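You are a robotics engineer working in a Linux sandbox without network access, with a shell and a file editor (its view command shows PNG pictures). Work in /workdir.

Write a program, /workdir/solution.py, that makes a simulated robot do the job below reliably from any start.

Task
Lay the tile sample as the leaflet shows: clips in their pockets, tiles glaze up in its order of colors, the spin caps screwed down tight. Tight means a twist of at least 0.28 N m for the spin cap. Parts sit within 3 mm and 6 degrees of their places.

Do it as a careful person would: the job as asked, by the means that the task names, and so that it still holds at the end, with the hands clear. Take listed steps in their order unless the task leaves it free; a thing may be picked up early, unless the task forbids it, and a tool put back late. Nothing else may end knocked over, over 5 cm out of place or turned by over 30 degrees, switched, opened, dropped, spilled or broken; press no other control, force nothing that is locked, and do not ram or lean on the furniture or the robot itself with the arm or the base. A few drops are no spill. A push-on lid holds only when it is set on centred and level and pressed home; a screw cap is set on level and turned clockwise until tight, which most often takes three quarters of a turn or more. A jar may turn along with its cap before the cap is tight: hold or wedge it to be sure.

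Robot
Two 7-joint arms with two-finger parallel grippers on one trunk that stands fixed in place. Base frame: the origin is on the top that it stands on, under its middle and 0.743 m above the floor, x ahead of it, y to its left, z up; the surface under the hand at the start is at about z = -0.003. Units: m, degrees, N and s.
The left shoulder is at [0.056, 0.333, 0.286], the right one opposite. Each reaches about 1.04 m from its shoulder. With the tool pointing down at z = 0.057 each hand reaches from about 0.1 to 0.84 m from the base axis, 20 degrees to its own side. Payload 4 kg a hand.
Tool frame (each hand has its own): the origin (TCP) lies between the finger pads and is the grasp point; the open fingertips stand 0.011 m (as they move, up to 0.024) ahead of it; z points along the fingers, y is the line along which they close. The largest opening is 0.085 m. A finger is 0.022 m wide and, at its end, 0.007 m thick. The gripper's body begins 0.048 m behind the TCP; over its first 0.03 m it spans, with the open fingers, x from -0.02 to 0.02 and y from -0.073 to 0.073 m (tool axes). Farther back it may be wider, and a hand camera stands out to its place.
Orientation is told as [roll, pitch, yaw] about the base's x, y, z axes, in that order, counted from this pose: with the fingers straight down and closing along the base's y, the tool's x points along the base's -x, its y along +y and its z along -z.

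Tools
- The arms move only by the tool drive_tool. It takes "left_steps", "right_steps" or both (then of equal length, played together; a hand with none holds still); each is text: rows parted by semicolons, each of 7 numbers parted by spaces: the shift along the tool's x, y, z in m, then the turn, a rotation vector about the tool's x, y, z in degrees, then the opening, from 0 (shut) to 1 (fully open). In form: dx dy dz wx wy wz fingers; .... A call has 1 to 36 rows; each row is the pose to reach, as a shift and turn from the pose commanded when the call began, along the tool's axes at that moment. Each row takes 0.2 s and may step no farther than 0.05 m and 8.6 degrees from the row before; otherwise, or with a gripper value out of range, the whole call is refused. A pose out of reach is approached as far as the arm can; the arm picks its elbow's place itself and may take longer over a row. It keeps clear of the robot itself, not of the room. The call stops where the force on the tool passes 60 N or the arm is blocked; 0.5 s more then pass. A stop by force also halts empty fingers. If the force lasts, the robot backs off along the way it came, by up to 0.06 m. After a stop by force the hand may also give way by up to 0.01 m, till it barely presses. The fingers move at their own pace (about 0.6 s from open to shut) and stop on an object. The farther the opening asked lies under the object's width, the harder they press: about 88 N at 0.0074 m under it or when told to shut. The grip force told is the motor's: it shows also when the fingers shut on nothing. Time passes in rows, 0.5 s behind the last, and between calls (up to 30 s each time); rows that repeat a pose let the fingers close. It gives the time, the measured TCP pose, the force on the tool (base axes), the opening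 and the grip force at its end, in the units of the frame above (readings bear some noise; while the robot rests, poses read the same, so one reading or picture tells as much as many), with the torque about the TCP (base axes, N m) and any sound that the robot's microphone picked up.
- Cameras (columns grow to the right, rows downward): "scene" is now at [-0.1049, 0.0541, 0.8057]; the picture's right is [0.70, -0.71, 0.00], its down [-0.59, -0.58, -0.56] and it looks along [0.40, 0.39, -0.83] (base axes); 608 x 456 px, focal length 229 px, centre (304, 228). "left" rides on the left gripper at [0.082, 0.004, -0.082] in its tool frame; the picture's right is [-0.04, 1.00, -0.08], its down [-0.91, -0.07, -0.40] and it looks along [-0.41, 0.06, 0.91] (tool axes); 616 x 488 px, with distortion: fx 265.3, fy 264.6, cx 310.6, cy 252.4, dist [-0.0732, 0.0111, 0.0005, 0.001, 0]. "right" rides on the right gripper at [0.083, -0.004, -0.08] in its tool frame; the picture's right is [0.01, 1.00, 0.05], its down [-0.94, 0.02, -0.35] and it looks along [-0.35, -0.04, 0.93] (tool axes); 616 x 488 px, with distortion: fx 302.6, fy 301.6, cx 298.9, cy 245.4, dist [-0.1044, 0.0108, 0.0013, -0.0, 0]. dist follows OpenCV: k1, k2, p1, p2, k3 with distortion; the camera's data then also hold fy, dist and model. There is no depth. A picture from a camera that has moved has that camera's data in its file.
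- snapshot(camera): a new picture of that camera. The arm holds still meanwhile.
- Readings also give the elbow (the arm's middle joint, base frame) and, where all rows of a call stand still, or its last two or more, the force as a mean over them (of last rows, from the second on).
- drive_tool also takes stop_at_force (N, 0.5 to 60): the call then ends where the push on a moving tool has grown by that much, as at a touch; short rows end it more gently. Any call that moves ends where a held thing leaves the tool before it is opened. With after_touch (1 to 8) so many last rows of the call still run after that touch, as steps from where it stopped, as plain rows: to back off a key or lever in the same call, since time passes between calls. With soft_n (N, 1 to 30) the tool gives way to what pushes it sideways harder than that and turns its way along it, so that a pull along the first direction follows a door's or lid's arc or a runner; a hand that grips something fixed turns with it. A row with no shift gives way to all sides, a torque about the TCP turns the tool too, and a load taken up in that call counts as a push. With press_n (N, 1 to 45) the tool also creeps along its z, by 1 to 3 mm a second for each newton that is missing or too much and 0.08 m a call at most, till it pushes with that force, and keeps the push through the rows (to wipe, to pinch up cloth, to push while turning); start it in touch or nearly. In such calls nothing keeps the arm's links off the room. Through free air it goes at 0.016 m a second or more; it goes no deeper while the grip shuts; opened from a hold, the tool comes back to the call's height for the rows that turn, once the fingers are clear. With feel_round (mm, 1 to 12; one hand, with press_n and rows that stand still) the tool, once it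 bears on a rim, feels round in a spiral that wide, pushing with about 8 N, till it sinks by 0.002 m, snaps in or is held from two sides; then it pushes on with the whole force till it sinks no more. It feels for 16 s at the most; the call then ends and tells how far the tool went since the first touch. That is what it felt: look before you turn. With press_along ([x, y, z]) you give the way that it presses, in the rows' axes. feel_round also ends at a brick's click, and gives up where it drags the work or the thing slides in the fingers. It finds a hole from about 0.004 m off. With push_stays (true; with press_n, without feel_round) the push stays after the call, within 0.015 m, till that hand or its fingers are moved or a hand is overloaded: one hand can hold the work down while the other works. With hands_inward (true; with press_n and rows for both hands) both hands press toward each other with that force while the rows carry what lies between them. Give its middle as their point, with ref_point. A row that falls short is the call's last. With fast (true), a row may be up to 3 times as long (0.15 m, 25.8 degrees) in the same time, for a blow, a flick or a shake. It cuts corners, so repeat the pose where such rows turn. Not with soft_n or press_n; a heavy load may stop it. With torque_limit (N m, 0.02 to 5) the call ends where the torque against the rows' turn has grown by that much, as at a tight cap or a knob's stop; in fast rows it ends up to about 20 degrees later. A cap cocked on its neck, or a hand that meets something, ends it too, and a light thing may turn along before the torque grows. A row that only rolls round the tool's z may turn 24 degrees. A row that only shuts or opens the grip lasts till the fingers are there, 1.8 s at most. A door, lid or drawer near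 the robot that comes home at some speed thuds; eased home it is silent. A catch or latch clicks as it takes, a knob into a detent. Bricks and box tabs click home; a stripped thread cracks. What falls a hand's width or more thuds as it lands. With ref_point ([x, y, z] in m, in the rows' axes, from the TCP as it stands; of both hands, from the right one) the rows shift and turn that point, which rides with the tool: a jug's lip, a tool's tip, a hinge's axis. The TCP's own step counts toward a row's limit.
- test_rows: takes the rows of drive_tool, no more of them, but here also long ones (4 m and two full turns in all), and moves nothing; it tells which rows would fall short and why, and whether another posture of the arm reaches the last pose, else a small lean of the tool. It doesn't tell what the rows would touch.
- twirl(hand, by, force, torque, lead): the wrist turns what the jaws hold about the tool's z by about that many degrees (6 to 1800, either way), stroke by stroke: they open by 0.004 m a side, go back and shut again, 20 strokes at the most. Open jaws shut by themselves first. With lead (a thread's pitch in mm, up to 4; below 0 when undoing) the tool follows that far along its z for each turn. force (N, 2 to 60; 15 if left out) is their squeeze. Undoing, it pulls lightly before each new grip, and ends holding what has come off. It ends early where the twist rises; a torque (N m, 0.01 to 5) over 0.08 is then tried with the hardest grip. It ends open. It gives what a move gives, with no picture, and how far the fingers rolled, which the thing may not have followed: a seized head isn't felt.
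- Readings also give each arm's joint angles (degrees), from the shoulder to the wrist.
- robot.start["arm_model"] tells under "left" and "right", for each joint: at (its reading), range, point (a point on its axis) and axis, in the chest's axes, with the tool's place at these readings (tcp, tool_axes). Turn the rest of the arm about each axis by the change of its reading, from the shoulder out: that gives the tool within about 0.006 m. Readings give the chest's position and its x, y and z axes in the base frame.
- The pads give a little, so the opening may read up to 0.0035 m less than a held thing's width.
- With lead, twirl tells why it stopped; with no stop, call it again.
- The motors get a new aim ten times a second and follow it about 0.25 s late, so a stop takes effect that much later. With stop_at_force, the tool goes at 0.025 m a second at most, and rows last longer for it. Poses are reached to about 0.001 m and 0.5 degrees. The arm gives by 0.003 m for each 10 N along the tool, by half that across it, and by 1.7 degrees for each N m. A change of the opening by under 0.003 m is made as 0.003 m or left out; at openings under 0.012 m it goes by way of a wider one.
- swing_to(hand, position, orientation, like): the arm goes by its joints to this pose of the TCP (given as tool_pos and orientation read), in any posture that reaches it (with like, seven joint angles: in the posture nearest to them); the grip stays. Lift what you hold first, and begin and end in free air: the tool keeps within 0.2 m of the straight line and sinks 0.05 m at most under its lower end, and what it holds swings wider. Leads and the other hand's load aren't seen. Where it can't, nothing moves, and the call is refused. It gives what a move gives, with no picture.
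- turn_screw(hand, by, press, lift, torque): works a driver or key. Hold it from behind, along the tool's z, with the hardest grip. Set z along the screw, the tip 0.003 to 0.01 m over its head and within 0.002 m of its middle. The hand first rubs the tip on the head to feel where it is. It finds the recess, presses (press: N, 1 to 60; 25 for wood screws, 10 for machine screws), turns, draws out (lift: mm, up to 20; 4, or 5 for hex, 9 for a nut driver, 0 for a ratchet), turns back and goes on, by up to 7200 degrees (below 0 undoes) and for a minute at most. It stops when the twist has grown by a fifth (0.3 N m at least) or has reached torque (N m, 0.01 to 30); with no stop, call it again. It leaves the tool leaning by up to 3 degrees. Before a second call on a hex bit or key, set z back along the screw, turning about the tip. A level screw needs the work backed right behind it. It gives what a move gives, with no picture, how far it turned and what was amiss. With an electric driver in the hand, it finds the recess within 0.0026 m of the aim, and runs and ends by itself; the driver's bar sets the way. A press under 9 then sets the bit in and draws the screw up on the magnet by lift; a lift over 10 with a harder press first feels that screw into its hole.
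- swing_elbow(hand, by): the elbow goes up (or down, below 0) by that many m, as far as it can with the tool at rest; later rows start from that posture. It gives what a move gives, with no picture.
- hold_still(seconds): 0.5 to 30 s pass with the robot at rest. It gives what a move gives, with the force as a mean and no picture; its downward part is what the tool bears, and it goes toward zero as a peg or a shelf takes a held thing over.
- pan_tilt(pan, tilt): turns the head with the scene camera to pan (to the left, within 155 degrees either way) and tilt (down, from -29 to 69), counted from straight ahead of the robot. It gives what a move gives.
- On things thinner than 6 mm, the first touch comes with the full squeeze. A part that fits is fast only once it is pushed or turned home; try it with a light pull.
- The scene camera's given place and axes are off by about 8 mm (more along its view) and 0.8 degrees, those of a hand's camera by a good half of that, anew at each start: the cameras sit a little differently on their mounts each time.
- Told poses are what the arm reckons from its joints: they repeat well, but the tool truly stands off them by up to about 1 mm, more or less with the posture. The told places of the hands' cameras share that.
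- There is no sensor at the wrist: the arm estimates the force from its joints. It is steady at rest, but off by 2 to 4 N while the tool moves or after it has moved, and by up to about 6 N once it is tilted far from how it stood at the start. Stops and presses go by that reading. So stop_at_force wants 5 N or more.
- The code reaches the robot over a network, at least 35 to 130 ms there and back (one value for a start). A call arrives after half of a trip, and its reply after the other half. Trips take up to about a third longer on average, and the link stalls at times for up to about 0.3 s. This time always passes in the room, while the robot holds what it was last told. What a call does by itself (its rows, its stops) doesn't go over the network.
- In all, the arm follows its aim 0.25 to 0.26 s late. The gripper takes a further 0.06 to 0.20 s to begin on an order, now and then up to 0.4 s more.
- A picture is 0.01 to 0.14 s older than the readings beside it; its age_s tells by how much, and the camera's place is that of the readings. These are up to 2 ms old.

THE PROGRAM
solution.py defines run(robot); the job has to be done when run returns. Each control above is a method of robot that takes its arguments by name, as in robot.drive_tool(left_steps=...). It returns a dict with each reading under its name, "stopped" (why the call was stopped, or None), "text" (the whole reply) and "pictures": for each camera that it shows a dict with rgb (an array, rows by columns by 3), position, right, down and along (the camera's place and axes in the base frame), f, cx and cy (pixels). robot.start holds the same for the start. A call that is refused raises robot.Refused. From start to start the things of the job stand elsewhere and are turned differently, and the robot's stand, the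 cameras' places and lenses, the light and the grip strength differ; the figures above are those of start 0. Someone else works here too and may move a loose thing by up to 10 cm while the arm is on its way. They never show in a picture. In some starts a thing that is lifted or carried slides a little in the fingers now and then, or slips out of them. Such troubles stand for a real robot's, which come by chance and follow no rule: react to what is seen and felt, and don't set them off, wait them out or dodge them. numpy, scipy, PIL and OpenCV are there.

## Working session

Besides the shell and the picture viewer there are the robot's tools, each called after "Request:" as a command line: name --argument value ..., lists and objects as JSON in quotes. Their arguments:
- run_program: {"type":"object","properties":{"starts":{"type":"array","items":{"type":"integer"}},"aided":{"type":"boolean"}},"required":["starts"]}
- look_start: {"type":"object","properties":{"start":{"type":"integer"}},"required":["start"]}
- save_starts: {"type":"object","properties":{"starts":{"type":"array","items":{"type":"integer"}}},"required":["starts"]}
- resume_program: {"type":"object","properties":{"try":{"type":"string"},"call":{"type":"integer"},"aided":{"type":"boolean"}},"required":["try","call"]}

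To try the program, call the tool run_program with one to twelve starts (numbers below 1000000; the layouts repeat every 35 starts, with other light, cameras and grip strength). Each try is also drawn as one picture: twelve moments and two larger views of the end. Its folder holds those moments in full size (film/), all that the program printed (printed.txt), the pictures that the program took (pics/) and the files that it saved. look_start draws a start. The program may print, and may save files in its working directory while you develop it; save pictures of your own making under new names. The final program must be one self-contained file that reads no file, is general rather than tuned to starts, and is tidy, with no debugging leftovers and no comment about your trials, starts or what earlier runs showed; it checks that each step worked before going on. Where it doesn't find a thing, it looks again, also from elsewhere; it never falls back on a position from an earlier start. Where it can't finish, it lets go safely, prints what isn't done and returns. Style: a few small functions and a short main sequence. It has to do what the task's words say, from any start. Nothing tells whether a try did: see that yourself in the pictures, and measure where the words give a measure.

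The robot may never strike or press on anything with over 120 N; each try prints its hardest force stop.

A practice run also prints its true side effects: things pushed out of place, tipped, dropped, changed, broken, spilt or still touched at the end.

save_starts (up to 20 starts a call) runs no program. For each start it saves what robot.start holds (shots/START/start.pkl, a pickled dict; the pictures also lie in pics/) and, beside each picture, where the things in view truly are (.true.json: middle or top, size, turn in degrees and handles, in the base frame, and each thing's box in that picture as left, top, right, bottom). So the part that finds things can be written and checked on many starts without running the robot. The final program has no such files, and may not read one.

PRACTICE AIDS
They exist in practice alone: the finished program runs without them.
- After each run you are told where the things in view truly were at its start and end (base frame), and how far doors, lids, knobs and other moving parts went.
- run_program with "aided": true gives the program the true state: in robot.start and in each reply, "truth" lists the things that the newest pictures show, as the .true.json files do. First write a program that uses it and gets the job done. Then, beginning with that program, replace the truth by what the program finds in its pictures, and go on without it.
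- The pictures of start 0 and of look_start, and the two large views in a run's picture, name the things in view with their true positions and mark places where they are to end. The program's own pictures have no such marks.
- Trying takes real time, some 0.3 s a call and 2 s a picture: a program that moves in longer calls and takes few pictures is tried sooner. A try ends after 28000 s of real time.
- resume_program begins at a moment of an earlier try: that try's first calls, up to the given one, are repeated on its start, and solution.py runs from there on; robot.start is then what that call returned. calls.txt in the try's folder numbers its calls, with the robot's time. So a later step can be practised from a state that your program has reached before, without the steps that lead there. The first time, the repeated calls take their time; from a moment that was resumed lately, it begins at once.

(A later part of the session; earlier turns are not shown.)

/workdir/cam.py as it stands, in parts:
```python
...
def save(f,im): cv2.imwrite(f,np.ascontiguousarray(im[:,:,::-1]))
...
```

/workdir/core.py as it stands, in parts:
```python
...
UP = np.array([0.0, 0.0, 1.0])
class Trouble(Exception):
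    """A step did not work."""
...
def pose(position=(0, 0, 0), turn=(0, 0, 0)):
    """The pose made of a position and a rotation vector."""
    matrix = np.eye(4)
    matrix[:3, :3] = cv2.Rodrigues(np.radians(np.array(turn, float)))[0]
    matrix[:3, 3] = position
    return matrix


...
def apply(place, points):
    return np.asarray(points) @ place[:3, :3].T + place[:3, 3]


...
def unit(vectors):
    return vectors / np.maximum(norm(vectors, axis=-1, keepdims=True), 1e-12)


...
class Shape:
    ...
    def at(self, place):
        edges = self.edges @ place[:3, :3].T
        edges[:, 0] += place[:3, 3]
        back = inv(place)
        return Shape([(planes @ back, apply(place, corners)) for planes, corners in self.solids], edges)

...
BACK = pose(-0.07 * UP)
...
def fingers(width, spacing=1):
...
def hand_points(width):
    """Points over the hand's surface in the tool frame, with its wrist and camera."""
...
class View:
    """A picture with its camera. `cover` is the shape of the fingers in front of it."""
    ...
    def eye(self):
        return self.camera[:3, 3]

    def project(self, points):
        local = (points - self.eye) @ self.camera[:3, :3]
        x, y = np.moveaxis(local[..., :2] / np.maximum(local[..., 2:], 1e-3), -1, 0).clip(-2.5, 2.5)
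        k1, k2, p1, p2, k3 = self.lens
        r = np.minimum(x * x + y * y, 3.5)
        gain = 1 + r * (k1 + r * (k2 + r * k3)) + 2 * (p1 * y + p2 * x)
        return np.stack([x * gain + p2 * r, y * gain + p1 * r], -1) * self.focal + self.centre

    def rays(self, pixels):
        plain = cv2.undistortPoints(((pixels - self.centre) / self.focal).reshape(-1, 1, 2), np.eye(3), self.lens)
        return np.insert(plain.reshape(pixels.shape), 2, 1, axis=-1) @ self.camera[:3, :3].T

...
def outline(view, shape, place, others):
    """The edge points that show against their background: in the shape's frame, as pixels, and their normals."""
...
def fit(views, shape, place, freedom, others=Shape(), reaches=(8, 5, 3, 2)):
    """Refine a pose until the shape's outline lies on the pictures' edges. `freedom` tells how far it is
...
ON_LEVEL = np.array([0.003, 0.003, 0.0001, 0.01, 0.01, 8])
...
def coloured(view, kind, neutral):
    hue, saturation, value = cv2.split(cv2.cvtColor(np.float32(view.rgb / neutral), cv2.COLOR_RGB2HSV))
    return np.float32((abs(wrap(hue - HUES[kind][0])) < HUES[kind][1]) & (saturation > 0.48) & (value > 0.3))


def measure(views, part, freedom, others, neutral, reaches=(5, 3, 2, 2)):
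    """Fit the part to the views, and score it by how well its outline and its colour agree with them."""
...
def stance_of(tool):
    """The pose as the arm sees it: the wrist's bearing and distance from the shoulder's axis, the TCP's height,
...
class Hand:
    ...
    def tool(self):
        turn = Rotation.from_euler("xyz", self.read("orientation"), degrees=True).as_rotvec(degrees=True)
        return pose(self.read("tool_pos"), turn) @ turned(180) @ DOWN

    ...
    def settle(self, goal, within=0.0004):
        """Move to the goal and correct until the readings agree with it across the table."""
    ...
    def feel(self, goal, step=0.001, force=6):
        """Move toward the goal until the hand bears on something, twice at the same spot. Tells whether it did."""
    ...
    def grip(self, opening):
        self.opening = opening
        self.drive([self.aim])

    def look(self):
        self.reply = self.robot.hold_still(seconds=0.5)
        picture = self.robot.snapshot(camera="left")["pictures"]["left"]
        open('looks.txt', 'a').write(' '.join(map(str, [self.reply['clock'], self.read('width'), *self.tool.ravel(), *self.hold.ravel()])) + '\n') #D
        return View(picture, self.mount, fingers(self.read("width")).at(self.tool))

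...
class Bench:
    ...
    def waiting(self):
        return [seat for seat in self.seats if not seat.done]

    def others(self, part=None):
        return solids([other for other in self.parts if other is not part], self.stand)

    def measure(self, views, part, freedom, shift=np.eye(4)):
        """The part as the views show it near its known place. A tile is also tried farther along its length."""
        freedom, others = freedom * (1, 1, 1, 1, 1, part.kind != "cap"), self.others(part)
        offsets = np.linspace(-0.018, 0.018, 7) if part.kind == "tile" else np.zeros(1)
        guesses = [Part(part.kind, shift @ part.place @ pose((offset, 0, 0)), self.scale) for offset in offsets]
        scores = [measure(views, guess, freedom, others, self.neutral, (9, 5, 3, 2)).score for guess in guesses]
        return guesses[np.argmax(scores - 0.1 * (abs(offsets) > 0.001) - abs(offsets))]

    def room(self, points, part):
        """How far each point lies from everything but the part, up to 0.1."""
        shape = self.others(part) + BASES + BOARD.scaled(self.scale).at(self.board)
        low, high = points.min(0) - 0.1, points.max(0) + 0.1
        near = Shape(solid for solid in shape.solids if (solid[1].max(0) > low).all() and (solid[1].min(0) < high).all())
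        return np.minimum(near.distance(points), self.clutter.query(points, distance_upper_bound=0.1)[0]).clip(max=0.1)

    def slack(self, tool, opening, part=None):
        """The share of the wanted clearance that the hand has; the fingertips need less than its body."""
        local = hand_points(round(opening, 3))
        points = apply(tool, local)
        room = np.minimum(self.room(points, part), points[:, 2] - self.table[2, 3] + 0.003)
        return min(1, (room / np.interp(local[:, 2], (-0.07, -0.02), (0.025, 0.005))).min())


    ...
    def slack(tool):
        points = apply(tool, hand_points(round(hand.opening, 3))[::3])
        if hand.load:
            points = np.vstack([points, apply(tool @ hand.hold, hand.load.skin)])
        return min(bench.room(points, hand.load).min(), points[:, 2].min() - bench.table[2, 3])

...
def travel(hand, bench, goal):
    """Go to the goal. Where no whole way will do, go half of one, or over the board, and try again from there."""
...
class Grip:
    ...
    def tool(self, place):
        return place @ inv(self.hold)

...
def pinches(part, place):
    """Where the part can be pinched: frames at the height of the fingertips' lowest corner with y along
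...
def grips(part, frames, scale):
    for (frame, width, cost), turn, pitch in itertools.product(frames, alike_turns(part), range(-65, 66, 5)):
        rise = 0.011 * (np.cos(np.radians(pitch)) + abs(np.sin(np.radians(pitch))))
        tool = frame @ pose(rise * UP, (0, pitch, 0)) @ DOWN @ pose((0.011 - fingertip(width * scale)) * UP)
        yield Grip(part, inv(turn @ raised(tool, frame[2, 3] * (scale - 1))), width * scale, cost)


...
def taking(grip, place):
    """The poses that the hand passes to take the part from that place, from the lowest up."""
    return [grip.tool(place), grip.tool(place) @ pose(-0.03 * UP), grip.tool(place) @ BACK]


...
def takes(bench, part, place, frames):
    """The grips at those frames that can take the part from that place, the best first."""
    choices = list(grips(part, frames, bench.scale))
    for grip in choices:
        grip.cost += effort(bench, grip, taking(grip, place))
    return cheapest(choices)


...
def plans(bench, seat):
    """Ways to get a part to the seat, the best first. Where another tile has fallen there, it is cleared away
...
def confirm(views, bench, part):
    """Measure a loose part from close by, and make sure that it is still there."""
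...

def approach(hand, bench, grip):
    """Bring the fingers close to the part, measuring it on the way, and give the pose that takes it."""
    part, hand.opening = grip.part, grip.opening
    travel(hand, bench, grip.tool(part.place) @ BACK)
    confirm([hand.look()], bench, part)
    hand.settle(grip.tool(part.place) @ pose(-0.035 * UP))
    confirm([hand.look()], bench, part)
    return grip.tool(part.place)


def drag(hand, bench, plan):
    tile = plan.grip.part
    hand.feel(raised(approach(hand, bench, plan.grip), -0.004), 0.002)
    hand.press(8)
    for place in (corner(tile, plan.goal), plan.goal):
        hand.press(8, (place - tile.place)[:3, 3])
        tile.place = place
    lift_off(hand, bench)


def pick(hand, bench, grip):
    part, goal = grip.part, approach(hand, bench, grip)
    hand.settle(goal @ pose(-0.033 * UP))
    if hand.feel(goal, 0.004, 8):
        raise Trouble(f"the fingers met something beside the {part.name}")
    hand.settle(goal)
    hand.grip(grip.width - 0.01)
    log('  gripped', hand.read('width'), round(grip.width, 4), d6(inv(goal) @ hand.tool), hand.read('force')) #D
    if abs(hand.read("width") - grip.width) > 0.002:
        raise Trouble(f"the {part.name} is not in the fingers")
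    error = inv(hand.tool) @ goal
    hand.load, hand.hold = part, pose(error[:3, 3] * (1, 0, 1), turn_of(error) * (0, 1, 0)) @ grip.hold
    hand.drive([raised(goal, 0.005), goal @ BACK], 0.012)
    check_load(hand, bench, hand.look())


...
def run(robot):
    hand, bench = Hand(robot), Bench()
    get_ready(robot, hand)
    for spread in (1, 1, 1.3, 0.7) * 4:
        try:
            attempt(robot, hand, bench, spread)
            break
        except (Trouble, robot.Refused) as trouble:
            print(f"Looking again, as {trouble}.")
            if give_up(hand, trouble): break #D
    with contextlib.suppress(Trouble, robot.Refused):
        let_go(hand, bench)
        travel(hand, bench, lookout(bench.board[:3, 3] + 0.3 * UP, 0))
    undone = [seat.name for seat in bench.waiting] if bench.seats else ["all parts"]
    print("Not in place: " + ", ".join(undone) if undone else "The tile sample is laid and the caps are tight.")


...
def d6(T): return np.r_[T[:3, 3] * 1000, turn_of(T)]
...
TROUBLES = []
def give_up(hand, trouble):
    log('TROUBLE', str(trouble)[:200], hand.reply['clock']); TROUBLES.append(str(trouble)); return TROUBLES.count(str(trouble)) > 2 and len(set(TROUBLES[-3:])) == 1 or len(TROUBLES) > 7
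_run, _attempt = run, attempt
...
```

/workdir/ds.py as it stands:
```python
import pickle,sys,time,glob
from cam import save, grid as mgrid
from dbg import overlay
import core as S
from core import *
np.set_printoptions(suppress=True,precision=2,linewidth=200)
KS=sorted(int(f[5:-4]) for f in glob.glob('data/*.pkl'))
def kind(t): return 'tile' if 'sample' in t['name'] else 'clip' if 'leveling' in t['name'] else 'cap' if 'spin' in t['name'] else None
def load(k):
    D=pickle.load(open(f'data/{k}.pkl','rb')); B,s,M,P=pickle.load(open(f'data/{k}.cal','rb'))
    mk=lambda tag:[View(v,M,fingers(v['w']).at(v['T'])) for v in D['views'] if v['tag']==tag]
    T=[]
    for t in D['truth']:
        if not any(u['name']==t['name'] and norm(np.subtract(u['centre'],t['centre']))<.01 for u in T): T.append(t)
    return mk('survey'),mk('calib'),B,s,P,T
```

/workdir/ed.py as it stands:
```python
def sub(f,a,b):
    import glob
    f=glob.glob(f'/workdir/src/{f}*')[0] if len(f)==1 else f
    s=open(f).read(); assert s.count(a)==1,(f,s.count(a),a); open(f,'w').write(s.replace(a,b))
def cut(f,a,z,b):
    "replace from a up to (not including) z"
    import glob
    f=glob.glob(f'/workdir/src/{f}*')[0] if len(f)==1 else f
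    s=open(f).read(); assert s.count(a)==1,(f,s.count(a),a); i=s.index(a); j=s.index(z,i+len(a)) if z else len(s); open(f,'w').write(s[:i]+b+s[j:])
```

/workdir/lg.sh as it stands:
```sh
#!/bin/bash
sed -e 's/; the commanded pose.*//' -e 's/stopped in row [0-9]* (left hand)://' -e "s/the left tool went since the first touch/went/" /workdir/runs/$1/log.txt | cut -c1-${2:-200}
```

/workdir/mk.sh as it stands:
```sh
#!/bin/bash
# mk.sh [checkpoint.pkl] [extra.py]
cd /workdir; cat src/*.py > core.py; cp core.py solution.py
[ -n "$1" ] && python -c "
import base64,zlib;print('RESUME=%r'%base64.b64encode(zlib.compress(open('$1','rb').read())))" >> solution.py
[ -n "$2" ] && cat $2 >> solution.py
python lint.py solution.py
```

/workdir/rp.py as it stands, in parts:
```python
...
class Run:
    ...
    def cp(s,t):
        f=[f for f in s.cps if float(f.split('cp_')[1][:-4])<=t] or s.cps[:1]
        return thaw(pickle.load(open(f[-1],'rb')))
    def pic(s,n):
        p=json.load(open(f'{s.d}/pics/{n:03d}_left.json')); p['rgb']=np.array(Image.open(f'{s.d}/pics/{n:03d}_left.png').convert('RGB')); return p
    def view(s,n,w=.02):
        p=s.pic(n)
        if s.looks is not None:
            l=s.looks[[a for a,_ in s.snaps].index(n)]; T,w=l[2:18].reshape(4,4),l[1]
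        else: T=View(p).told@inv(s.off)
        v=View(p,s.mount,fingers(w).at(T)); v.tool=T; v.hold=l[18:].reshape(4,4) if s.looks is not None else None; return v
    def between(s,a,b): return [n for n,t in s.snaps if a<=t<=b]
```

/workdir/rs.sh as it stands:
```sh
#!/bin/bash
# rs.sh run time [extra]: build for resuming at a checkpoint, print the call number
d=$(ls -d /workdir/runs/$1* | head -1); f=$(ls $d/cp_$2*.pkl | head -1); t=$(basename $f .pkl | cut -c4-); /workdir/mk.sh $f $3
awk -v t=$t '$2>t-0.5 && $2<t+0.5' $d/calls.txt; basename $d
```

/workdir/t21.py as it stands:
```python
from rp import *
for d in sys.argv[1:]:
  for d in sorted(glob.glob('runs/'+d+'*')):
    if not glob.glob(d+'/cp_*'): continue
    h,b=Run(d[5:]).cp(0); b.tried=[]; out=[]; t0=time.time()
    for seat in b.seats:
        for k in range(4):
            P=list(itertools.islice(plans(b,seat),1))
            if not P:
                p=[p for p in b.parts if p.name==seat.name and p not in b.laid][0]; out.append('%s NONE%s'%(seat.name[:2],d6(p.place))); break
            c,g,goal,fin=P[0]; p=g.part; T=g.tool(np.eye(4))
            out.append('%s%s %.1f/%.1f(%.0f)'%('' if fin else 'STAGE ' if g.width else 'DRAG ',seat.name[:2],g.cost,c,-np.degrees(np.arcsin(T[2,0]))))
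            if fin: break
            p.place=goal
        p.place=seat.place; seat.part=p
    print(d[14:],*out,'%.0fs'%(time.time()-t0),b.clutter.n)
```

```bash
cd /workdir; ./lg.sh 042_start126 190 | grep -v "still clip 0.[6-9]" | sed -e 's/ real.*//' | sed -n 7,110p
```

```text
parts or 1.00 wh 1.00 bl 1.00 gr 0.99 cl 0.79 cl 0.78 cl 0.76 ca 0.99 ca 0.98 ca 0.98
PLAN fetch clip final 0.0 0.2 w 0.0026 pitch 0 [-25.5 318.4 39.1 16.4 0.0 -0.0] [13.7 343.1 60.2 77.7 0.0 -0.0] 257.9
  seen clip 0.73 [0.2 0.5 0.0 -0.0 0.0 0.6]
  seen clip 0.81 [0.2 -0.0 0.0 0.0 -0.0 -0.1]
  gripped 0.0032 0.0026 [-0.1 0.6 0.1 0.2 -0.3 -0.0] [0.3, 1.3, 0.5]
   !  the held thing left the tool
TROUBLE  the held thing left the tool
let go 0.0 65.2 [-0.8, 0.9, 2.3] [347.3 191.3 106.9] 284.1
parts or 1.00 wh 1.00 bl 1.00 gr 0.99 cl 0.77 cl 0.77 cl 0.75 ca 0.98 ca 0.98 ca 0.98
PLAN fetch clip final 0.3 0.9 w 0.0026 pitch -10 [-55.2 367.8 40.6 67.7 9.3 -3.8] [4.3 335.7 61.7 87.1 10.0 -0.5] 397.6
  seen clip 0.68 [1.0 0.5 0.0 -0.0 0.0 0.0]
  seen clip 0.74 [0.0 -0.1 0.0 0.0 0.0 0.6]
  gripped 0.0032 0.0026 [0.1 -0.1 -0.0 0.2 0.1 -0.1] [1.7, 1.0, 0.7]
   !  the held thing left the tool
TROUBLE  the held thing left the tool
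let go 0.0 64.4 [0.8, 0.1, -1.0] [310.2 36.4 103.8] 426.8
parts or 1.00 wh 1.00 bl 1.00 gr 0.99 cl 0.79 cl 0.77 cl 0.73 ca 0.99 ca 0.98 ca 0.96
PLAN fetch clip final 0.4 1.0 w 0.0026 pitch 15 [-21.3 394.4 41.2 11.3 -2.9 14.7] [26.4 369.9 62.2 65.0 -13.6 6.3] 549.8
  seen clip 0.83 [0.6 0.4 0.0 -0.0 -0.0 0.2]
  seen clip 0.86 [-0.1 0.0 0.0 -0.0 -0.0 0.1]
  gripped 0.0032 0.0026 [-0.1 -0.3 0.3 0.0 -0.1 0.1] [-0.7, 0.9, 1.8]
  held 0.9 [2.0 -0.2 0.1 0.2 -2.1 -0.1] 2.1 0.0032 
  held 0.9 [2.5 0.0 -0.8 -0.0 -1.3 -0.1] 2.7 0.0032 
  press {} [4.2 3.6 2.1 -0.0 -0.0 0.1] [-2.8, 0.3, 8.0]
  press {} [-0.2 -0.2 -0.3 0.1 -0.0 0.1] [-0.2, -0.6, 7.5]
  AFTER clip 0.84 [0.3 -0.3 -0.4 -0.1 -0.2 0.6]
PLAN fetch clip final 0.2 2.5 w 0.0026 pitch -10 [-55.6 363.9 40.6 63.8 9.0 -4.4] [10.6 282.8 61.7 -99.2 -9.9 1.6] 603.5
  seen clip 0.7 [-1.0 -0.1 0.0 0.0 -0.0 0.6]
  seen clip 0.02 [-2.4 -3.5 0.0 0.0 -0.0 -3.7]
TROUBLE the clip is not where it was 622.0
let go 0.016 0.1 [-0.9, 0.5, 1.4] [311.6 36.6 75.5] 622.0
parts or 1.00 wh 1.00 bl 1.00 gr 1.00 cl 0.85 cl 0.74 ca 0.99 ca 0.98 ca 0.98
PLAN fetch clip STAGE 0.6 4.1 w 0.0026 pitch -20 [1.2 312.6 41.5 -0.9 -0.3 -20.0] [-42.1 296.1 41.4 62.1 17.7 -9.3] 729.4
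  seen clip 0.68 [-0.6 -1.0 -0.0 -0.0 -0.0 -0.2]
  seen clip 0.72 [-0.1 0.0 -0.0 -0.0 0.0 0.4]
  gripped 0.0032 0.0026 [0.1 0.4 -0.4 0.3 -0.1 0.1] [-0.5, 0.8, 1.3]
  held 1.0 [-0.0 -0.1 0.2 0.1 -0.3 -0.0] 0.4 0.0032 
   !  the held thing left the tool
TROUBLE  the held thing left the tool
let go 0.0 57.7 [-0.4, 0.8, 0.4] [389.1 182.3 102.3] 766.2
parts wh 1.00 bl 1.00 or 0.98 gr 0.98 cl 0.79 cl 0.74 ca 0.99 ca 0.98 ca 0.97
PLAN fetch clip final 0.1 0.3 w 0.0026 pitch 5 [-20.2 383.1 40.0 20.0 -1.7 4.7] [-6.5 281.8 61.0 -82.1 5.0 0.7] 884.2
  seen clip 0.82 [-0.8 -0.7 0.0 -0.0 0.0 0.7]
  seen clip 0.84 [-0.1 -0.0 0.0 0.0 -0.0 -0.1]
  gripped 0.0032 0.0026 [0.0 -0.3 -0.3 0.1 0.0 0.0] [-0.4, 1.9, 1.4]
   !  the held thing left the tool
TROUBLE  the held thing left the tool
let go 0.0 64.6 [0.3, 1.2, -0.4] [397.5 197.3 110.1] 905.7
parts or 1.00 wh 1.00 bl 1.00 gr 0.98 cl 0.80 cl 0.74 ca 0.99 ca 0.99 ca 0.98
PLAN fetch clip final 1.0 2.1 w 0.0026 pitch 20 [-16.4 466.2 41.5 16.8 -5.8 19.1] [-22.0 304.2 62.5 -66.6 18.4 7.9] 1020.1
  seen clip 0.86 [0.4 0.3 0.0 -0.0 0.0 0.4]
  seen clip 0.89 [-0.1 0.1 0.0 0.0 -0.0 -0.0]
  gripped 0.0032 0.0026 [-0.2 0.1 -0.3 -0.1 -0.1 -0.2] [0.0, 0.5, 3.0]
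  held 0.93 [2.2 -0.2 -0.3 0.1 -2.7 -0.1] 2.3 0.0032 
  held 0.92 [1.5 -0.1 -0.5 0.1 -2.1 0.0] 1.7 0.0032 
  press {} [2.9 4.5 2.4 0.1 -0.1 -0.1] [0.4, 0.3, 7.7]
  press {} [-0.4 -0.1 -0.6 -0.2 0.0 -0.1] [-1.1, 1.5, 9.9]
  AFTER clip 0.7 [0.3 0.3 -0.6 -0.2 0.4 -0.3]
PLAN fetch clip final 4.0 4.6 w 0.0131 pitch 15 [-54.3 539.1 41.1 -31.2 7.8 12.8] [14.8 315.1 62.1 -13.4 3.5 14.6] 1073.5
  seen clip 0.44 [0.2 2.2 -0.0 -0.0 -0.0 1.3]
TROUBLE the clip is not where it was 1083.8
let go 0.0264 0.0 [0.1, 1.0, 1.1] [370.2 -45.6 105.5] 1083.8
parts or 1.00 wh 1.00 bl 1.00 gr 0.99 cl 0.78 ca 0.99 ca 0.98 ca 0.97
PLAN fetch clip final 4.9 6.5 w 0.0026 pitch 25 [-64.9 405.6 41.5 -109.8 23.5 -8.5] [44.6 305.9 62.6 46.8 -18.2 17.1] 1207.5
  seen clip 0.87 [-0.3 -0.9 0.0 -0.0 0.0 -0.2]
   !  the force on the tool passed its limit at 66 N (the readings are from after the stop)
TROUBLE  the force on the tool passed its limit at 66 N (the readings are from after the stop)
let go 0.0152 0.1 [-1.1, 1.5, 2.3] [348.0 -29.1 80.4] 1230.3
parts or 1.00 wh 1.00 bl 1.00 gr 0.99 cl 0.86 ca 0.99 ca 0.99 ca 0.98
PLAN fetch clip final 5.9 6.5 w 0.0131 pitch 15 [-54.4 538.6 41.1 -31.6 7.9 12.8] [14.8 315.1 62.1 -13.4 3.5 14.6] 1338.0
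  seen clip 0.36 [-0.2 1.1 -0.0 -0.0 -0.0 3.2]
TROUBLE the clip is not where it was 1355.0
let go 0.026 0.2 [-0.3, -0.1, 0.7] [369.2 -45.5 108.8] 1355.0
```

```bash
cd /workdir && cat > t53.py <<'E'
from rp import *
r=Run('042_start126')
ns=[r.between(1075,1084)[-1],r.between(1207,1231)[-1],r.between(1340,1356)[-1]]; print(ns,[c for c in r.calls if 1215<float(c[1])<1233])
h,b=r.cp(1208)
im=Image.new('RGB',(616*2,488*2))
for k,n in enumerate(ns+[ns[1]]):
    v=r.view(n); a=np.uint8(v.picture['rgb']).copy()
    if k==3:
        P=b.clutter.data; P=P[(P-v.eye)@v.camera[:3,2]>0.02]
        for x,y in v.project(P): cv2.circle(a,(int(x),int(y)),1,(0,255,0),-1)
    im.paste(Image.fromarray(a),(616*(k%2),488*(k//2)))
im.save('o.png')
E
python t53.py
```

```text
[703, 766, 834] [['709', '1215.2', 's', 'test_rows'], ['710', '1215.4', 's', 'test_rows'], ['711', '1215.6', 's', 'test_rows'], ['712', '1222.5', 's', 'drive_tool'], ['713', '1223.6', 's', 'hold_still'], ['714', '1223.9', 's', 'snapshot'], ['715', '1225.5', 's', 'drive_tool'], ['716', '1226.8', 's', 'drive_tool'], ['717', '1227.6', 's', 'drive_tool'], ['718', '1228.5', 's', 'drive_tool'], ['719', '1229.3', 's', 'drive_tool'], ['720', '1230.3', 's', 'drive_tool'], ['721', '1231.4', 's', 'drive_tool']]
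```

View /workdir/o.png

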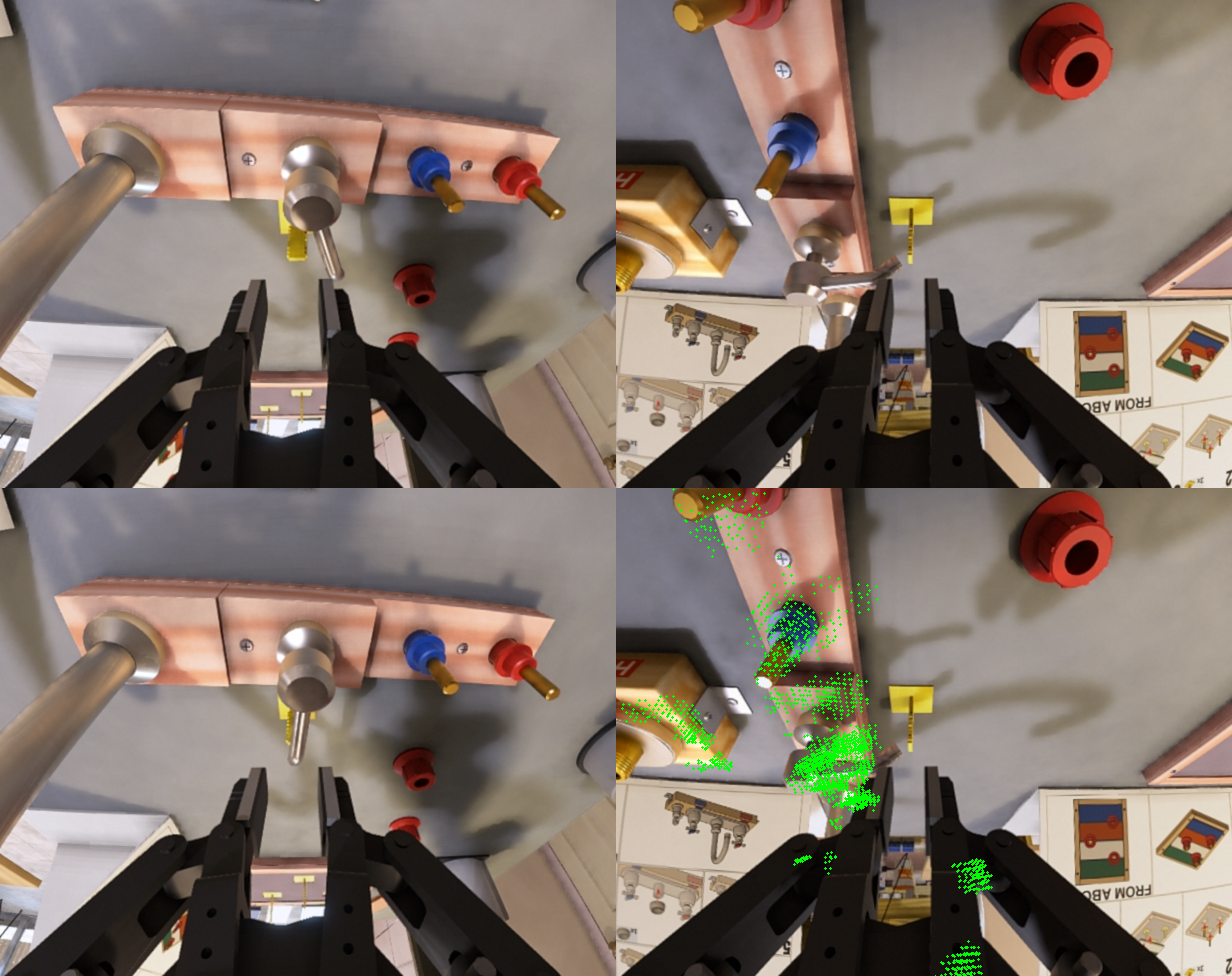

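```bash
cd /workdir && python - <<'E'
from ed import *
sub('g','''        """How far each point lies from everything but the part, up to 0.1."""''','''        """How far each point lies from everything but the part, up to 0.1. Clutter, never seen whole, counts as nearer."""''')
sub('g','self.clutter.query(points, distance_upper_bound=0.1)[0])','0.4 * self.clutter.query(points, distance_upper_bound=0.1)[0])')
E
./mk.sh; cat > t54.py <<'E'
from rp import *
r=Run('042_start126'); h,b=r.cp(1208); b.tried=[]
p=[p for p in b.loose if p.kind=='clip'][0]; print(d6(p.place))
noz=cKDTree(np.linspace((.355,-.066,.066),(.342,-.02,.06),20))
for c,g,goal,fin in list(itertools.islice(plans(b,b.waiting[0]),40))[::5]:
    T=taking(g,p.place)
    print(fin,round(g.cost,1),round(c,1),round(g.width,4), round(np.degrees(np.arcsin(-g.hold[0,2]))), stance_of(T[0])*(1,1e3,1e3,1,1,1), 'nozzle', [round(1e3*noz.query(apply(t,hand_points(round(g.opening,3))))[0].min()) for t in T])
P=b.clutter.data; P=P[(abs(P[:,0]-.35)<.03)&(P[:,1]>-.08)&(P[:,1]<.05)]; print(P[P[:,2]>.05][:,1].max(), P[:,1].max(), P[:,2].max())
E
python t54.py
```

```text
[367.7  -24.77  -3.64   0.    -0.     5.3 ]
True 8.1 8.7 0.0131 15 [-54.23 539.63  41.08 -30.46   7.6   12.93] nozzle [4, 1, 19]
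True 10.8 11.8 0.0131 20 [-55.62 562.92  41.37 -29.08   9.72  17.48] nozzle [3, 2, 16]
True 9.6 12.6 0.0026 35 [ -71.63  391.85   41.1  -103.07   34.09   -7.92] nozzle [11, 5, 21]
True 7.6 15.5 0.0026 -25 [-64.91 405.64  41.53  70.22  23.52  -8.46] nozzle [11, 2, 20]
True 16.9 17.9 0.0131 5 [-46.97 447.08  39.91 142.27  -3.06  -3.95] nozzle [6, 2, 25]
True 17.5 18.5 0.0131 20 [-39.47 385.39  41.37 134.77 -14.2  -14.09] nozzle [3, 1, 28]
True 18.8 19.8 0.0129 5 [-49.66 497.26  39.91 -10.03   0.87   4.92] nozzle [6, 2, 22]
True 11.9 23.2 0.0131 -5 [-46.97 447.08  39.91 -37.73  -3.06  -3.95] nozzle [6, 2, 25]
-0.044 -0.044 0.076
```

```bash
cd /workdir && cat > t54.py <<'E'
from rp import *
r=Run('042_start126'); h,b=r.cp(1208); b.tried=[]
p=[p for p in b.loose if p.kind=='clip'][0]; print(d6(p.place))
# triangulate nozzle tip
v1,v2=r.view(703),r.view(766)
def tri(obs):
    A=0;B=0
    for v,px in obs:
        d=unit(v.rays(np.array([px],float))[0]); M=np.eye(3)-np.outer(d,d); A=A+M;B=B+M@v.eye
    return np.linalg.solve(A,B)
tip=tri([(v1,(338,274)),(v2,(890-616,268))]); top=tri([(v1,(312,212)),(v2,(802-616,290))]); print(tip*1e3,top*1e3)
noz=cKDTree(np.linspace(top-.008*UP,tip,20))
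for g in takes(b,p,p.place,pinches(p,p.place))[:14]:
    T=taking(g,p.place)
    print(round(g.cost,1),round(g.width,4), round(np.degrees(np.arcsin(-g.hold[0,2]))), stance_of(T[0])*(1,1e3,1e3,1,1,1), 'nozzle', [round(1e3*noz.query(apply(t,hand_points(round(g.opening,3))))[0].min()) for t in T],[round(1e3*b.clutter.query(apply(t,hand_points(round(g.opening,3))))[0].min()) for t in T])
E
python t54.py
```

```text
[367.7  -24.77  -3.64   0.    -0.     5.3 ]
[344.   -37.66  67.27] [363.13 -87.18  74.58]
7.1 0.0026 -30 [-68.3  397.89  41.42  73.6   28.78  -8.47] nozzle [14, 5, 15] [4, 4, 28]
7.6 0.0026 -25 [-64.91 405.64  41.53  70.22  23.52  -8.46] nozzle [15, 2, 15] [5, 3, 28]
8.0 0.0026 -35 [-71.63 391.85  41.1   76.93  34.09  -7.92] nozzle [12, 4, 15] [3, 5, 28]
8.1 0.0131 15 [-54.23 539.63  41.08 -30.46   7.6   12.93] nozzle [4, 2, 16] [4, 4, 19]
8.9 0.0131 10 [-52.69 516.15  40.59 -32.01   5.3    8.48] nozzle [5, 2, 17] [4, 4, 15]
9.0 0.0026 30 [ -68.3   397.89   41.42 -106.4    28.78   -8.47] nozzle [14, 5, 15] [4, 4, 28]
9.6 0.0026 35 [ -71.63  391.85   41.1  -103.07   34.09   -7.92] nozzle [12, 4, 15] [3, 5, 28]
9.8 0.0026 25 [ -64.91  405.64   41.53 -109.78   23.52   -8.46] nozzle [15, 2, 15] [5, 3, 28]
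10.1 0.0026 -40 [-74.84 387.41  40.59  80.15  39.41  -6.85] nozzle [9, 1, 15] [3, 3, 29]
10.7 0.0026 -20 [-61.54 415.16  41.45  66.84  18.39  -7.87] nozzle [11, 2, 15] [4, 2, 28]
10.8 0.0131 20 [-55.62 562.92  41.37 -29.08   9.72  17.48] nozzle [3, 1, 14] [5, 4, 18]
10.8 0.0026 15 [ -58.22  426.42   41.16 -116.48   13.43   -6.69] nozzle [8, 2, 16] [4, 3, 28]
10.9 0.0129 10 [-54.67 499.46  40.59 -55.03   8.19   5.73] nozzle [4, 4, 17] [8, 9, 28]
10.9 0.0129 5 [-51.96 484.02  39.91 -57.73   4.23   2.67] nozzle [1, 6, 18] [7, 11, 22]
```

```bash
cd /workdir && cat >> t54.py <<'E'
print()
for g in grips(p,pinches(p,p.place)[1:],b.scale):
    T=taking(g,p.place); S=stance_of(T[0])
    if S[5]<-15 and abs(S[3])<130 and round(np.degrees(np.arcsin(-g.hold[0,2])))%15==0: print(round(g.width,4), round(np.degrees(np.arcsin(-g.hold[0,2]))), S*(1,1e3,1e3,1,1,1),[round(b.slack(t,g.opening,p),2) for t in T], 'nozzle', [round(1e3*noz.query(apply(t,hand_points(round(g.opening,3))))[0].min()) for t in T],[round(1e3*b.clutter.query(apply(t,hand_points(round(g.opening,3))))[0].min()) for t in T])
E
python t54.py | sed 's/np.float64//g' | tail -n +17
```

```text
0.0131 30 [-33.56 351.38  41.34 128.87 -23.36 -18.83] [(0.27), (0.22), (0.27)] nozzle [7, 17, 37] [14, 8, 14]
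0.0131 45 [-24.03 313.82  39.83 119.33 -39.23 -22.04] [(0.13), (0.2), (0.8)] nozzle [14, 23, 47] [8, 8, 26]
0.0131 60 [-15.23 292.16  36.62 110.54 -56.19 -21.05] [(-0.64), (-0.04), (0.76)] nozzle [23, 29, 57] [15, 21, 34]
0.0131 -60 [-15.23 292.16  36.62 -69.46 -56.19 -21.05] [(0.33), (0.51), 1] nozzle [23, 29, 57] [15, 21, 34]
0.0131 -45 [-24.03 313.82  39.83 -60.67 -39.23 -22.04] [(0.13), (0.2), (0.8)] nozzle [14, 23, 47] [8, 8, 26]
0.0131 -30 [-33.56 351.38  41.34 -51.13 -23.36 -18.83] [(0.27), (0.22), (0.27)] nozzle [7, 17, 37] [14, 8, 14]
0.0129 -60 [-34.28 201.89  36.62 -25.41 -25.75 -54.19] [(0.89), 1, 1] nozzle [13, 22, 45] [13, 21, 56]
0.0129 -45 [-39.35 249.14  39.83 -20.35 -15.65 -42.19] [(0.61), (0.92), 1] nozzle [5, 16, 36] [12, 15, 49]
0.0129 -30 [-43.61 312.61  41.35 -16.09  -8.31 -28.82] [(0.41), (0.62), (0.93)] nozzle [5, 9, 28] [7, 10, 42]
```

```bash
cd /workdir && python - <<'E'
from ed import *
sub('g','0.4 * self.clutter.query','0.6 * self.clutter.query')
sub('g','''        return min(1, (room / np.interp(local[:, 2], (-0.07, -0.02), (0.025, 0.005))).min())''',
'''        berth = self.clutter.query(points, distance_upper_bound=0.04)[0].min() - 0.004
        return min(1, berth / 0.036, (room / np.interp(local[:, 2], (-0.07, -0.02), (0.025, 0.005))).min())''')
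sub('g','the fingertips need less than its body."""','the fingertips need less, except from clutter."""')
cut('i','def approach','def drag','''def close_in(hand, goal, part):
    """Move gently to a pose next to the part."""
    if hand.feel(goal, 0.004, 8):
        raise Trouble(f"the hand met something beside the {part.name}")
    hand.settle(goal)


def approach(hand, bench, grip):
    """Bring the fingers close to the part, measuring it on the way, and give the pose that takes it."""
    part, hand.opening = grip.part, grip.opening
    travel(hand, bench, grip.tool(part.place) @ BACK)
    confirm([hand.look()], bench, part)
    close_in(hand, grip.tool(part.place) @ pose(-0.035 * UP), part)
    confirm([hand.look()], bench, part)
    return grip.tool(part.place)


''')
sub('i','''    if hand.feel(goal, 0.004, 8):
        raise Trouble(f"the fingers met something beside the {part.name}")
    hand.settle(goal)
''','''    close_in(hand, goal, part)
''')
sub('i','(1, 1, 1.3, 0.7) * 4','(1, 1, 1.3, 0.7) * 7')
sub('z','len(TROUBLES) > 7','len(TROUBLES) > 14')
E
./mk.sh; cat > t54.py <<'E'
from rp import *
r=Run('042_start126'); h,b=r.cp(1208); b.tried=[]
p=[p for p in b.loose if p.kind=='clip'][0]; print(d6(p.place))
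noz=cKDTree(np.linspace((.363,-.087,.067),(.344,-.0377,.067),20))
for c,g,goal,fin in list(itertools.islice(plans(b,b.waiting[0]),40))[::8]:
    T=taking(g,p.place)
    print(fin,round(g.cost,1),round(c,1),round(g.width,4), round(np.degrees(np.arcsin(-g.hold[0,2]))), stance_of(T[0])*(1,1e3,1e3,1,1,1), 'nozzle', [round(1e3*noz.query(apply(t,hand_points(round(g.opening,3))))[0].min()) for t in T])
E
python t54.py; ls runs/042_start126 | grep cp_ | tr '\n' ' '; (python t21.py 042_start10 042_start11 038_start6 > a.txt &  python t21.py 042_start12 042_start13 038_start9 038_start8 > b.txt; wait); cat a.txt b.txt
```

```text
[367.7  -24.77  -3.64   0.    -0.     5.3 ]
False 13.0 18.2 0.0131 -55 [-17.96 297.79  37.87 -66.74 -50.53 -21.72] nozzle [20, 26, 53]
False 13.0 19.1 0.0131 -55 [-17.96 297.79  37.87 -66.74 -50.53 -21.72] nozzle [20, 26, 53]
False 13.3 19.4 0.0131 -60 [-15.23 292.16  36.62 -69.46 -56.19 -21.05] nozzle [23, 28, 57]
False 14.1 19.6 0.0131 -65 [-12.81 287.86  35.22 -71.88 -61.78 -20.21] nozzle [26, 31, 60]
False 13.0 19.9 0.0131 -55 [-17.96 297.79  37.87 -66.74 -50.53 -21.72] nozzle [20, 26, 53]
cp_1068.60.pkl cp_1072.30.pkl cp_1176.50.pkl cp_1307.10.pkl cp_227.00.pkl cp_366.70.pkl cp_518.80.pkl cp_598.60.pkl cp_601.70.pkl cp_698.40.pkl cp_853.20.pkl cp_989.20.pkl 105 cl 0.1/0.3(-5) cl 1.0/2.6(25) cl 5.2/8.8(30) gr 0.0/0.2(-0) wh 0.3/0.7(10) or 2.6/3.8(20) bl 1.1/4.0(25) ca 0.0/0.1(0) ca 0.4/1.0(15) ca 0.7/1.7(15) 39s 3079
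108 cl 1.3/2.4(20) cl 1.8/4.0(30) cl 5.4/9.7(35) gr 0.0/0.2(-0) wh 0.1/0.2(-0) or 0.4/1.6(15) DRAG bl 1.4/7.2(30) bl 1.1/4.3(25) ca 0.0/0.1(-0) ca 0.0/0.2(5) ca 1.1/1.7(15) 50s 3243
114 cl 0.1/0.2(-0) cl 0.7/1.4(15) cl 1.6/3.2(25) gr 0.1/0.3(5) wh 0.4/1.1(15) or 0.4/2.2(15) bl 1.6/5.3(30) ca 0.0/0.1(-0) ca 0.1/0.3(5) ca 2.4/6.0(30) 43s 4075
61 cl 0.0/0.1(-0) cl 0.1/0.1(-0) cl 0.2/0.5(10) gr 3.2/6.5(35) wh 1.2/2.7(20) or 0.1/0.2(-0) DRAG bl 0.1/2.7(-0) bl 0.1/0.2(5) ca 0.0/0.1(-0) ca 0.0/0.1(-0) ca 0.2/0.5(10) 43s 5640
62 cl 0.0/0.1(-0) cl 0.1/0.2(-0) cl 4.1/5.1(20) gr 0.1/0.1(-0) wh 0.2/0.3(5) STAGE or 2.7/7.4(35) or 0.0/0.1(-0) bl 1.4/2.0(15) ca 0.0/0.1(-0) ca 0.1/0.2(-5) ca 1.6/2.5(-15) 45s 8235
64 cl 0.0/0.1(-0) cl 2.4/2.5(-5) cl 1.8/3.3(25) DRAG gr 1.0/7.0(25) gr 2.5/4.0(25) wh 0.6/0.7(5) or 0.1/0.2(-0) bl 2.4/3.9(25) ca 0.0/0.1(-0) ca 0.1/0.1(-0) ca 0.1/0.3(5) 57s 4568
121 cl 0.2/0.6(10) cl 1.6/2.7(20) cl 2.3/5.3(35) gr 0.1/0.2(-0) wh 0.0/0.2(-0) or 0.0/0.2(5) bl 0.5/2.3(15) ca 0.0/0.1(0) ca 1.2/2.3(20) ca 1.3/2.8(25) 32s 4250
124 cl 0.0/0.1(-0) cl 1.5/2.1(15) STAGE cl 2.6/6.6(-30) cl 0.1/0.2(5) gr 0.1/0.2(-0) wh 0.3/0.5(5) STAGE or 2.3/6.2(30) or 0.0/0.1(-0) DRAG bl 1.6/7.2(25) bl 1.1/1.4(10) ca 0.0/0.1(0) ca 0.0/0.1(0) ca 0.0/0.2(5) 55s 7397
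126 cl 0.0/0.2(-0) cl 2.6/3.0(10) STAGE cl 0.6/5.2(-20) cl 0.4/1.4(15) gr 0.1/0.2(-0) wh 0.1/0.2(-0) or 0.4/1.2(15) bl 4.0/7.7(30) ca 0.0/0.1(0) ca 0.3/0.6(10) ca 1.7/5.1(30) 51s 2145
135 cl 1.3/2.9(25) cl 2.2/4.4(30) cl 5.4/9.2(35) gr 0.5/0.7(-5) wh 0.0/0.1(-0) or 0.2/0.4(5) bl 0.5/1.7(15) ca 0.0/0.1(-0) ca 0.7/1.3(15) ca 3.5/4.1(15) 38s 2035
138 cl 0.0/0.2(-0) cl 0.2/0.6(10) cl 3.7/4.3(15) gr 0.1/0.3(5) wh 0.1/0.3(-0) or 0.3/1.7(10) bl 2.7/6.5(35) ca 0.1/0.2(-0) ca 0.2/0.7(-0) ca 2.1/5.6(30) 53s 5022
94 cl 0.0/0.1(-0) cl 0.1/0.1(-0) cl 8.8/10.3(25) gr 3.0/4.6(25) wh 0.8/1.4(15) or 0.1/0.1(-0) bl 0.4/0.7(10) ca 0.0/0.1(-0) ca 0.1/0.2(0) ca 4.6/6.1(25) 34s 7393
89 cl 0.0/0.1(-0) cl 1.4/2.0(15) STAGE cl 2.1/6.1(-30) cl 0.0/0.2(-0) gr 0.1/0.2(-0) wh 0.3/0.5(5) STAGE or 2.3/6.2(30) or 0.0/0.1(-0) DRAG bl 1.5/7.2(25) bl 1.1/1.4(10) ca 0.0/0.1(-0) ca 0.0/0.1(0) ca 0.0/0.2(0) 59s 8783
```

```bash
cd /workdir && ./rs.sh 042_start126 1072
```

```text
646 1072.3 s hold_still
647 1072.5 s snapshot
042_start126
```

Request:
resume_program --try "042_start126" --call 647

```text
start 126: the program ran to its end; ended at 1373 s after 190 calls; force stops 0; side effects: none; picture: runs/043_start126/film.png
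truly, at the start (base frame, m): green sample tile middle [0.305, 0.595, 0.002], turned -88.0 degrees; white sample tile middle [0.385, 0.583, 0.002], turned 85.0 degrees; orange sample tile middle [0.158, 0.531, 0.002], turned -109.0 degrees; blue sample tile middle [0.459, 0.616, 0.002], turned 82.0 degrees; leveling clip middle [0.323, 0.039, 0.021], turned 13.0 degrees; leveling clip middle [0.482, 0.336, 0.021], turned 0.0 degrees; leveling clip middle [0.347, 0.192, 0.021], turned -9.0 degrees; spin cap middle [0.156, 0.27, 0.01], turned -91.0 degrees; spin cap middle [0.245, 0.041, 0.01], turned 87.0 degrees; spin cap middle [0.212, 0.169, 0.01], turned -115.0 degrees; gooseneck spout middle [0.457, -0.031, 0.104], turned -179.0 degrees; soap pump middle [0.355, -0.066, 0.042], turned -159.0 degrees; blue valve cartridge middle [0.293, -0.089, 0.036], turned -89.0 degrees; red valve cartridge middle [0.233, -0.09, 0.036], turned -89.0 degrees; tile leaflet middle [0.607, 0.373, 0.137], turned -89.0 degrees; bonnet nut middle [0.217, -0.222, 0.005], turned -32.0 degrees
truly, at the end (base frame, m): green sample tile middle [0.305, 0.595, 0.002], turned -88.0 degrees; white sample tile middle [0.385, 0.583, 0.002], turned 85.0 degrees; blue sample tile middle [0.459, 0.616, 0.002], turned 82.0 degrees; leveling clip middle [0.366, -0.026, 0.021], turned 5.0 degrees; leveling clip middle [0.339, 0.326, 0.033], turned -89.0 degrees; leveling clip middle [0.393, 0.411, 0.033], turned 92.0 degrees; spin cap middle [0.156, 0.27, 0.01], turned -91.0 degrees; spin cap middle [0.245, 0.041, 0.01], turned 87.0 degrees; spin cap middle [0.212, 0.169, 0.01], turned -115.0 degrees; tile leaflet middle [0.607, 0.373, 0.137], turned -89.0 degrees; spout ring middle [0.26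, -0.63, 0.006], turned -89.0 degrees; trim bell middle [0.35, -0.628, 0.013], turned -89.0 degrees
Looking again, as the clip is not where it was.
Looking again, as the clip is not where it was.
Looking again, as the clip is not where it was.
Not in place: clip, green tile, white tile, orange tile, blue tile, cap, cap, cap
```

```bash
cd /workdir && ./lg.sh 043_start126 190 | grep -v "still clip 0.[6-9]" | sed -e 's/ real.*//' | head -20; python - <<'E'
import glob,os
from PIL import Image
f=sorted(glob.glob('runs/043_start126/pics/*_left.png'),key=lambda s:int(os.path.basename(s).split('_')[0]))
im=Image.new('RGB',(616*2,488))
for k,x in enumerate([f[1],f[-1]]): im.paste(Image.open(x),(616*k,0))
im.save('o.png')
E
```

```text
PLAN fetch clip STAGE 13.3 18.5 w 0.0131 pitch -60 [-14.9 296.2 36.6 -70.6 -56.6 -19.9] [-5.3 304.5 45.2 -84.7 -27.9 -2.6] 1073.4
  seen clip 0.54 [0.8 -0.1 0.0 -0.0 -0.0 0.1]
TROUBLE the clip is not where it was 1084.1
let go 0.0264 0.1 [-0.5, 0.7, 1.3] [362.8 46.8 68.5] 1084.1
NO ROUTE [38.9 478.1 341.7 80.0 -0.0 -0.0] (row 8: joint 6 at its end (1 is at the shoulder); short by 0.008 m and 0.0 degrees; another posture of the ar
parts or 1.00 wh 1.00 bl 1.00 gr 0.99 cl 0.79 ca 0.97 ca 0.97 ca 0.97
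PLAN fetch clip final 17.9 18.2 w 0.0129 pitch 10 [-54.8 497.8 40.6 -56.3 8.3 5.6] [11.6 278.2 61.6 -35.2 5.8 8.2] 1204.5
  seen clip 0.55 [0.0 1.1 0.0 -0.0 -0.0 0.3]
TROUBLE the clip is not where it was 1220.0
let go 0.026 0.0 [-0.1, 1.3, 1.0] [363.2 -38.3 110.2] 1220.0
parts or 1.00 wh 1.00 bl 1.00 gr 1.00 cl 0.74 ca 0.96 ca 0.95 ca 0.95
PLAN fetch clip STAGE 15.3 20.5 w 0.0131 pitch -60 [-15.1 294.3 36.6 -70.0 -56.4 -20.5] [-5.3 304.5 45.2 -84.7 -27.9 -2.6] 1343.9
  seen clip 0.64 [-0.7 -0.1 0.0 0.0 -0.0 0.2]
  seen clip 0.55 [-0.5 0.2 0.0 0.0 -0.0 0.0]
TROUBLE the clip is not where it was 1364.4
let go 0.026 0.0 [-0.9, 0.2, 1.2] [363.3 16.3 53.3] 1364.4
```

View /workdir/o.png

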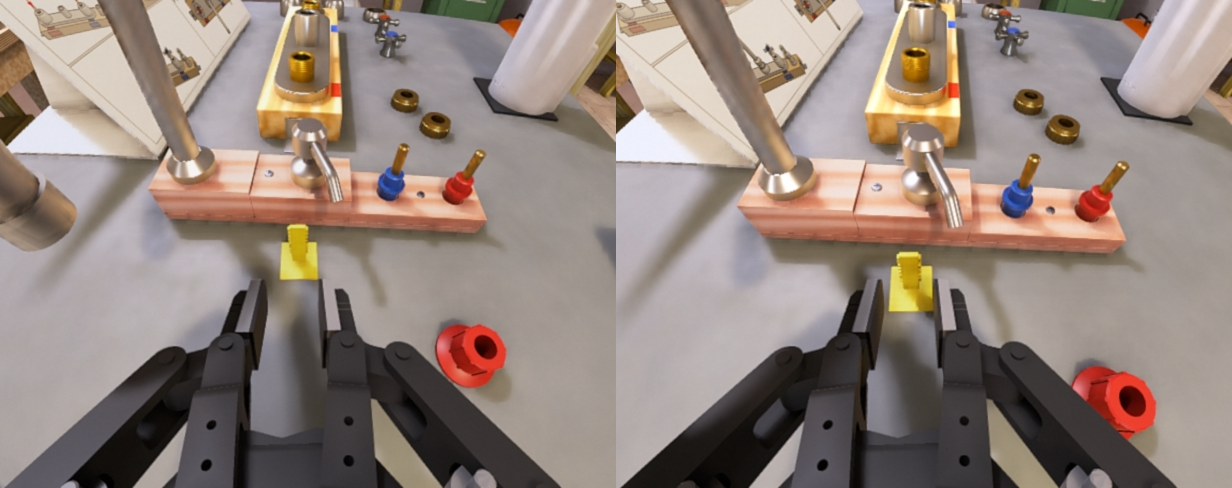

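```bash
cd /workdir && grep -h "seen clip" runs/0[34]*/log.txt | awk '{printf "%.1f\n",$3}' | sort | uniq -c | tr '\n' ';'; echo;  grep -h "seen cap" runs/0[34]*/log.txt | awk '{printf "%.1f\n",$3}' | sort | uniq -c | tr '\n' ';'; echo; grep -h "AFTER clip" runs/0[34]*/log.txt | awk '{printf "%.1f\n",$3}' | sort | uniq -c | tr '\n' ';'; cat > t55.py <<'E'
from rp import *
r0=Run('042_start126'); h,b=r0.cp(1073)
r=object.__new__(Run); r.d='runs/043_start126'
ns=sorted(int(os.path.basename(f).split('_')[0]) for f in glob.glob(r.d+'/pics/*_left.png'))
L=np.loadtxt(r.d+'/looks.txt'); ims=[]
for n,l in ((ns[1],L[0]),(ns[-1],L[-1])):
    v=View(r.pic(n),h.mount,fingers(l[1]).at(l[2:18].reshape(4,4)))
    p=[p for p in b.loose if p.kind=='clip'][0]
    s=b.measure([v],p,ON_LEVEL); pl,share=fit([v],s.shape,s.place,ON_LEVEL,b.others(p),(2,)); print(s.score,share)
    pts,px,nr=outline(v,s.shape,s.place,b.others(p)); c=np.int32(px.mean(0))
    for a in (v.picture['rgb'],np.uint8(np.dstack([coloured(v,'clip',b.neutral)*200]*3))):
        a=cv2.resize(a[c[1]-50:c[1]+50,c[0]-40:c[0]+40],None,fx=4,fy=4)
        for x,y in (px-c+(40.5,50.5))*4: cv2.circle(a,(int(x),int(y)),1,(255,0,0),-1)
        ims.append(a)
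Image.fromarray(np.hstack(ims)).save('o.png')
E
python t55.py
```

```text
      9 0.0;      4 0.1;      1 0.2;      1 0.3;      2 0.4;      1 0.5;     24 0.6;     91 0.7;    327 0.8;    165 0.9;
      1 -0.0;      1 0.0;      2 0.6;      2 0.7;      8 0.8;    201 0.9;    167 1.0;
      2 0.2;      8 0.3;      2 0.4;     43 0.7;    191 0.8;      1 0.9;0.5430849257846796 0.746268656716418
0.5519200392759562 0.8166666666666667
```

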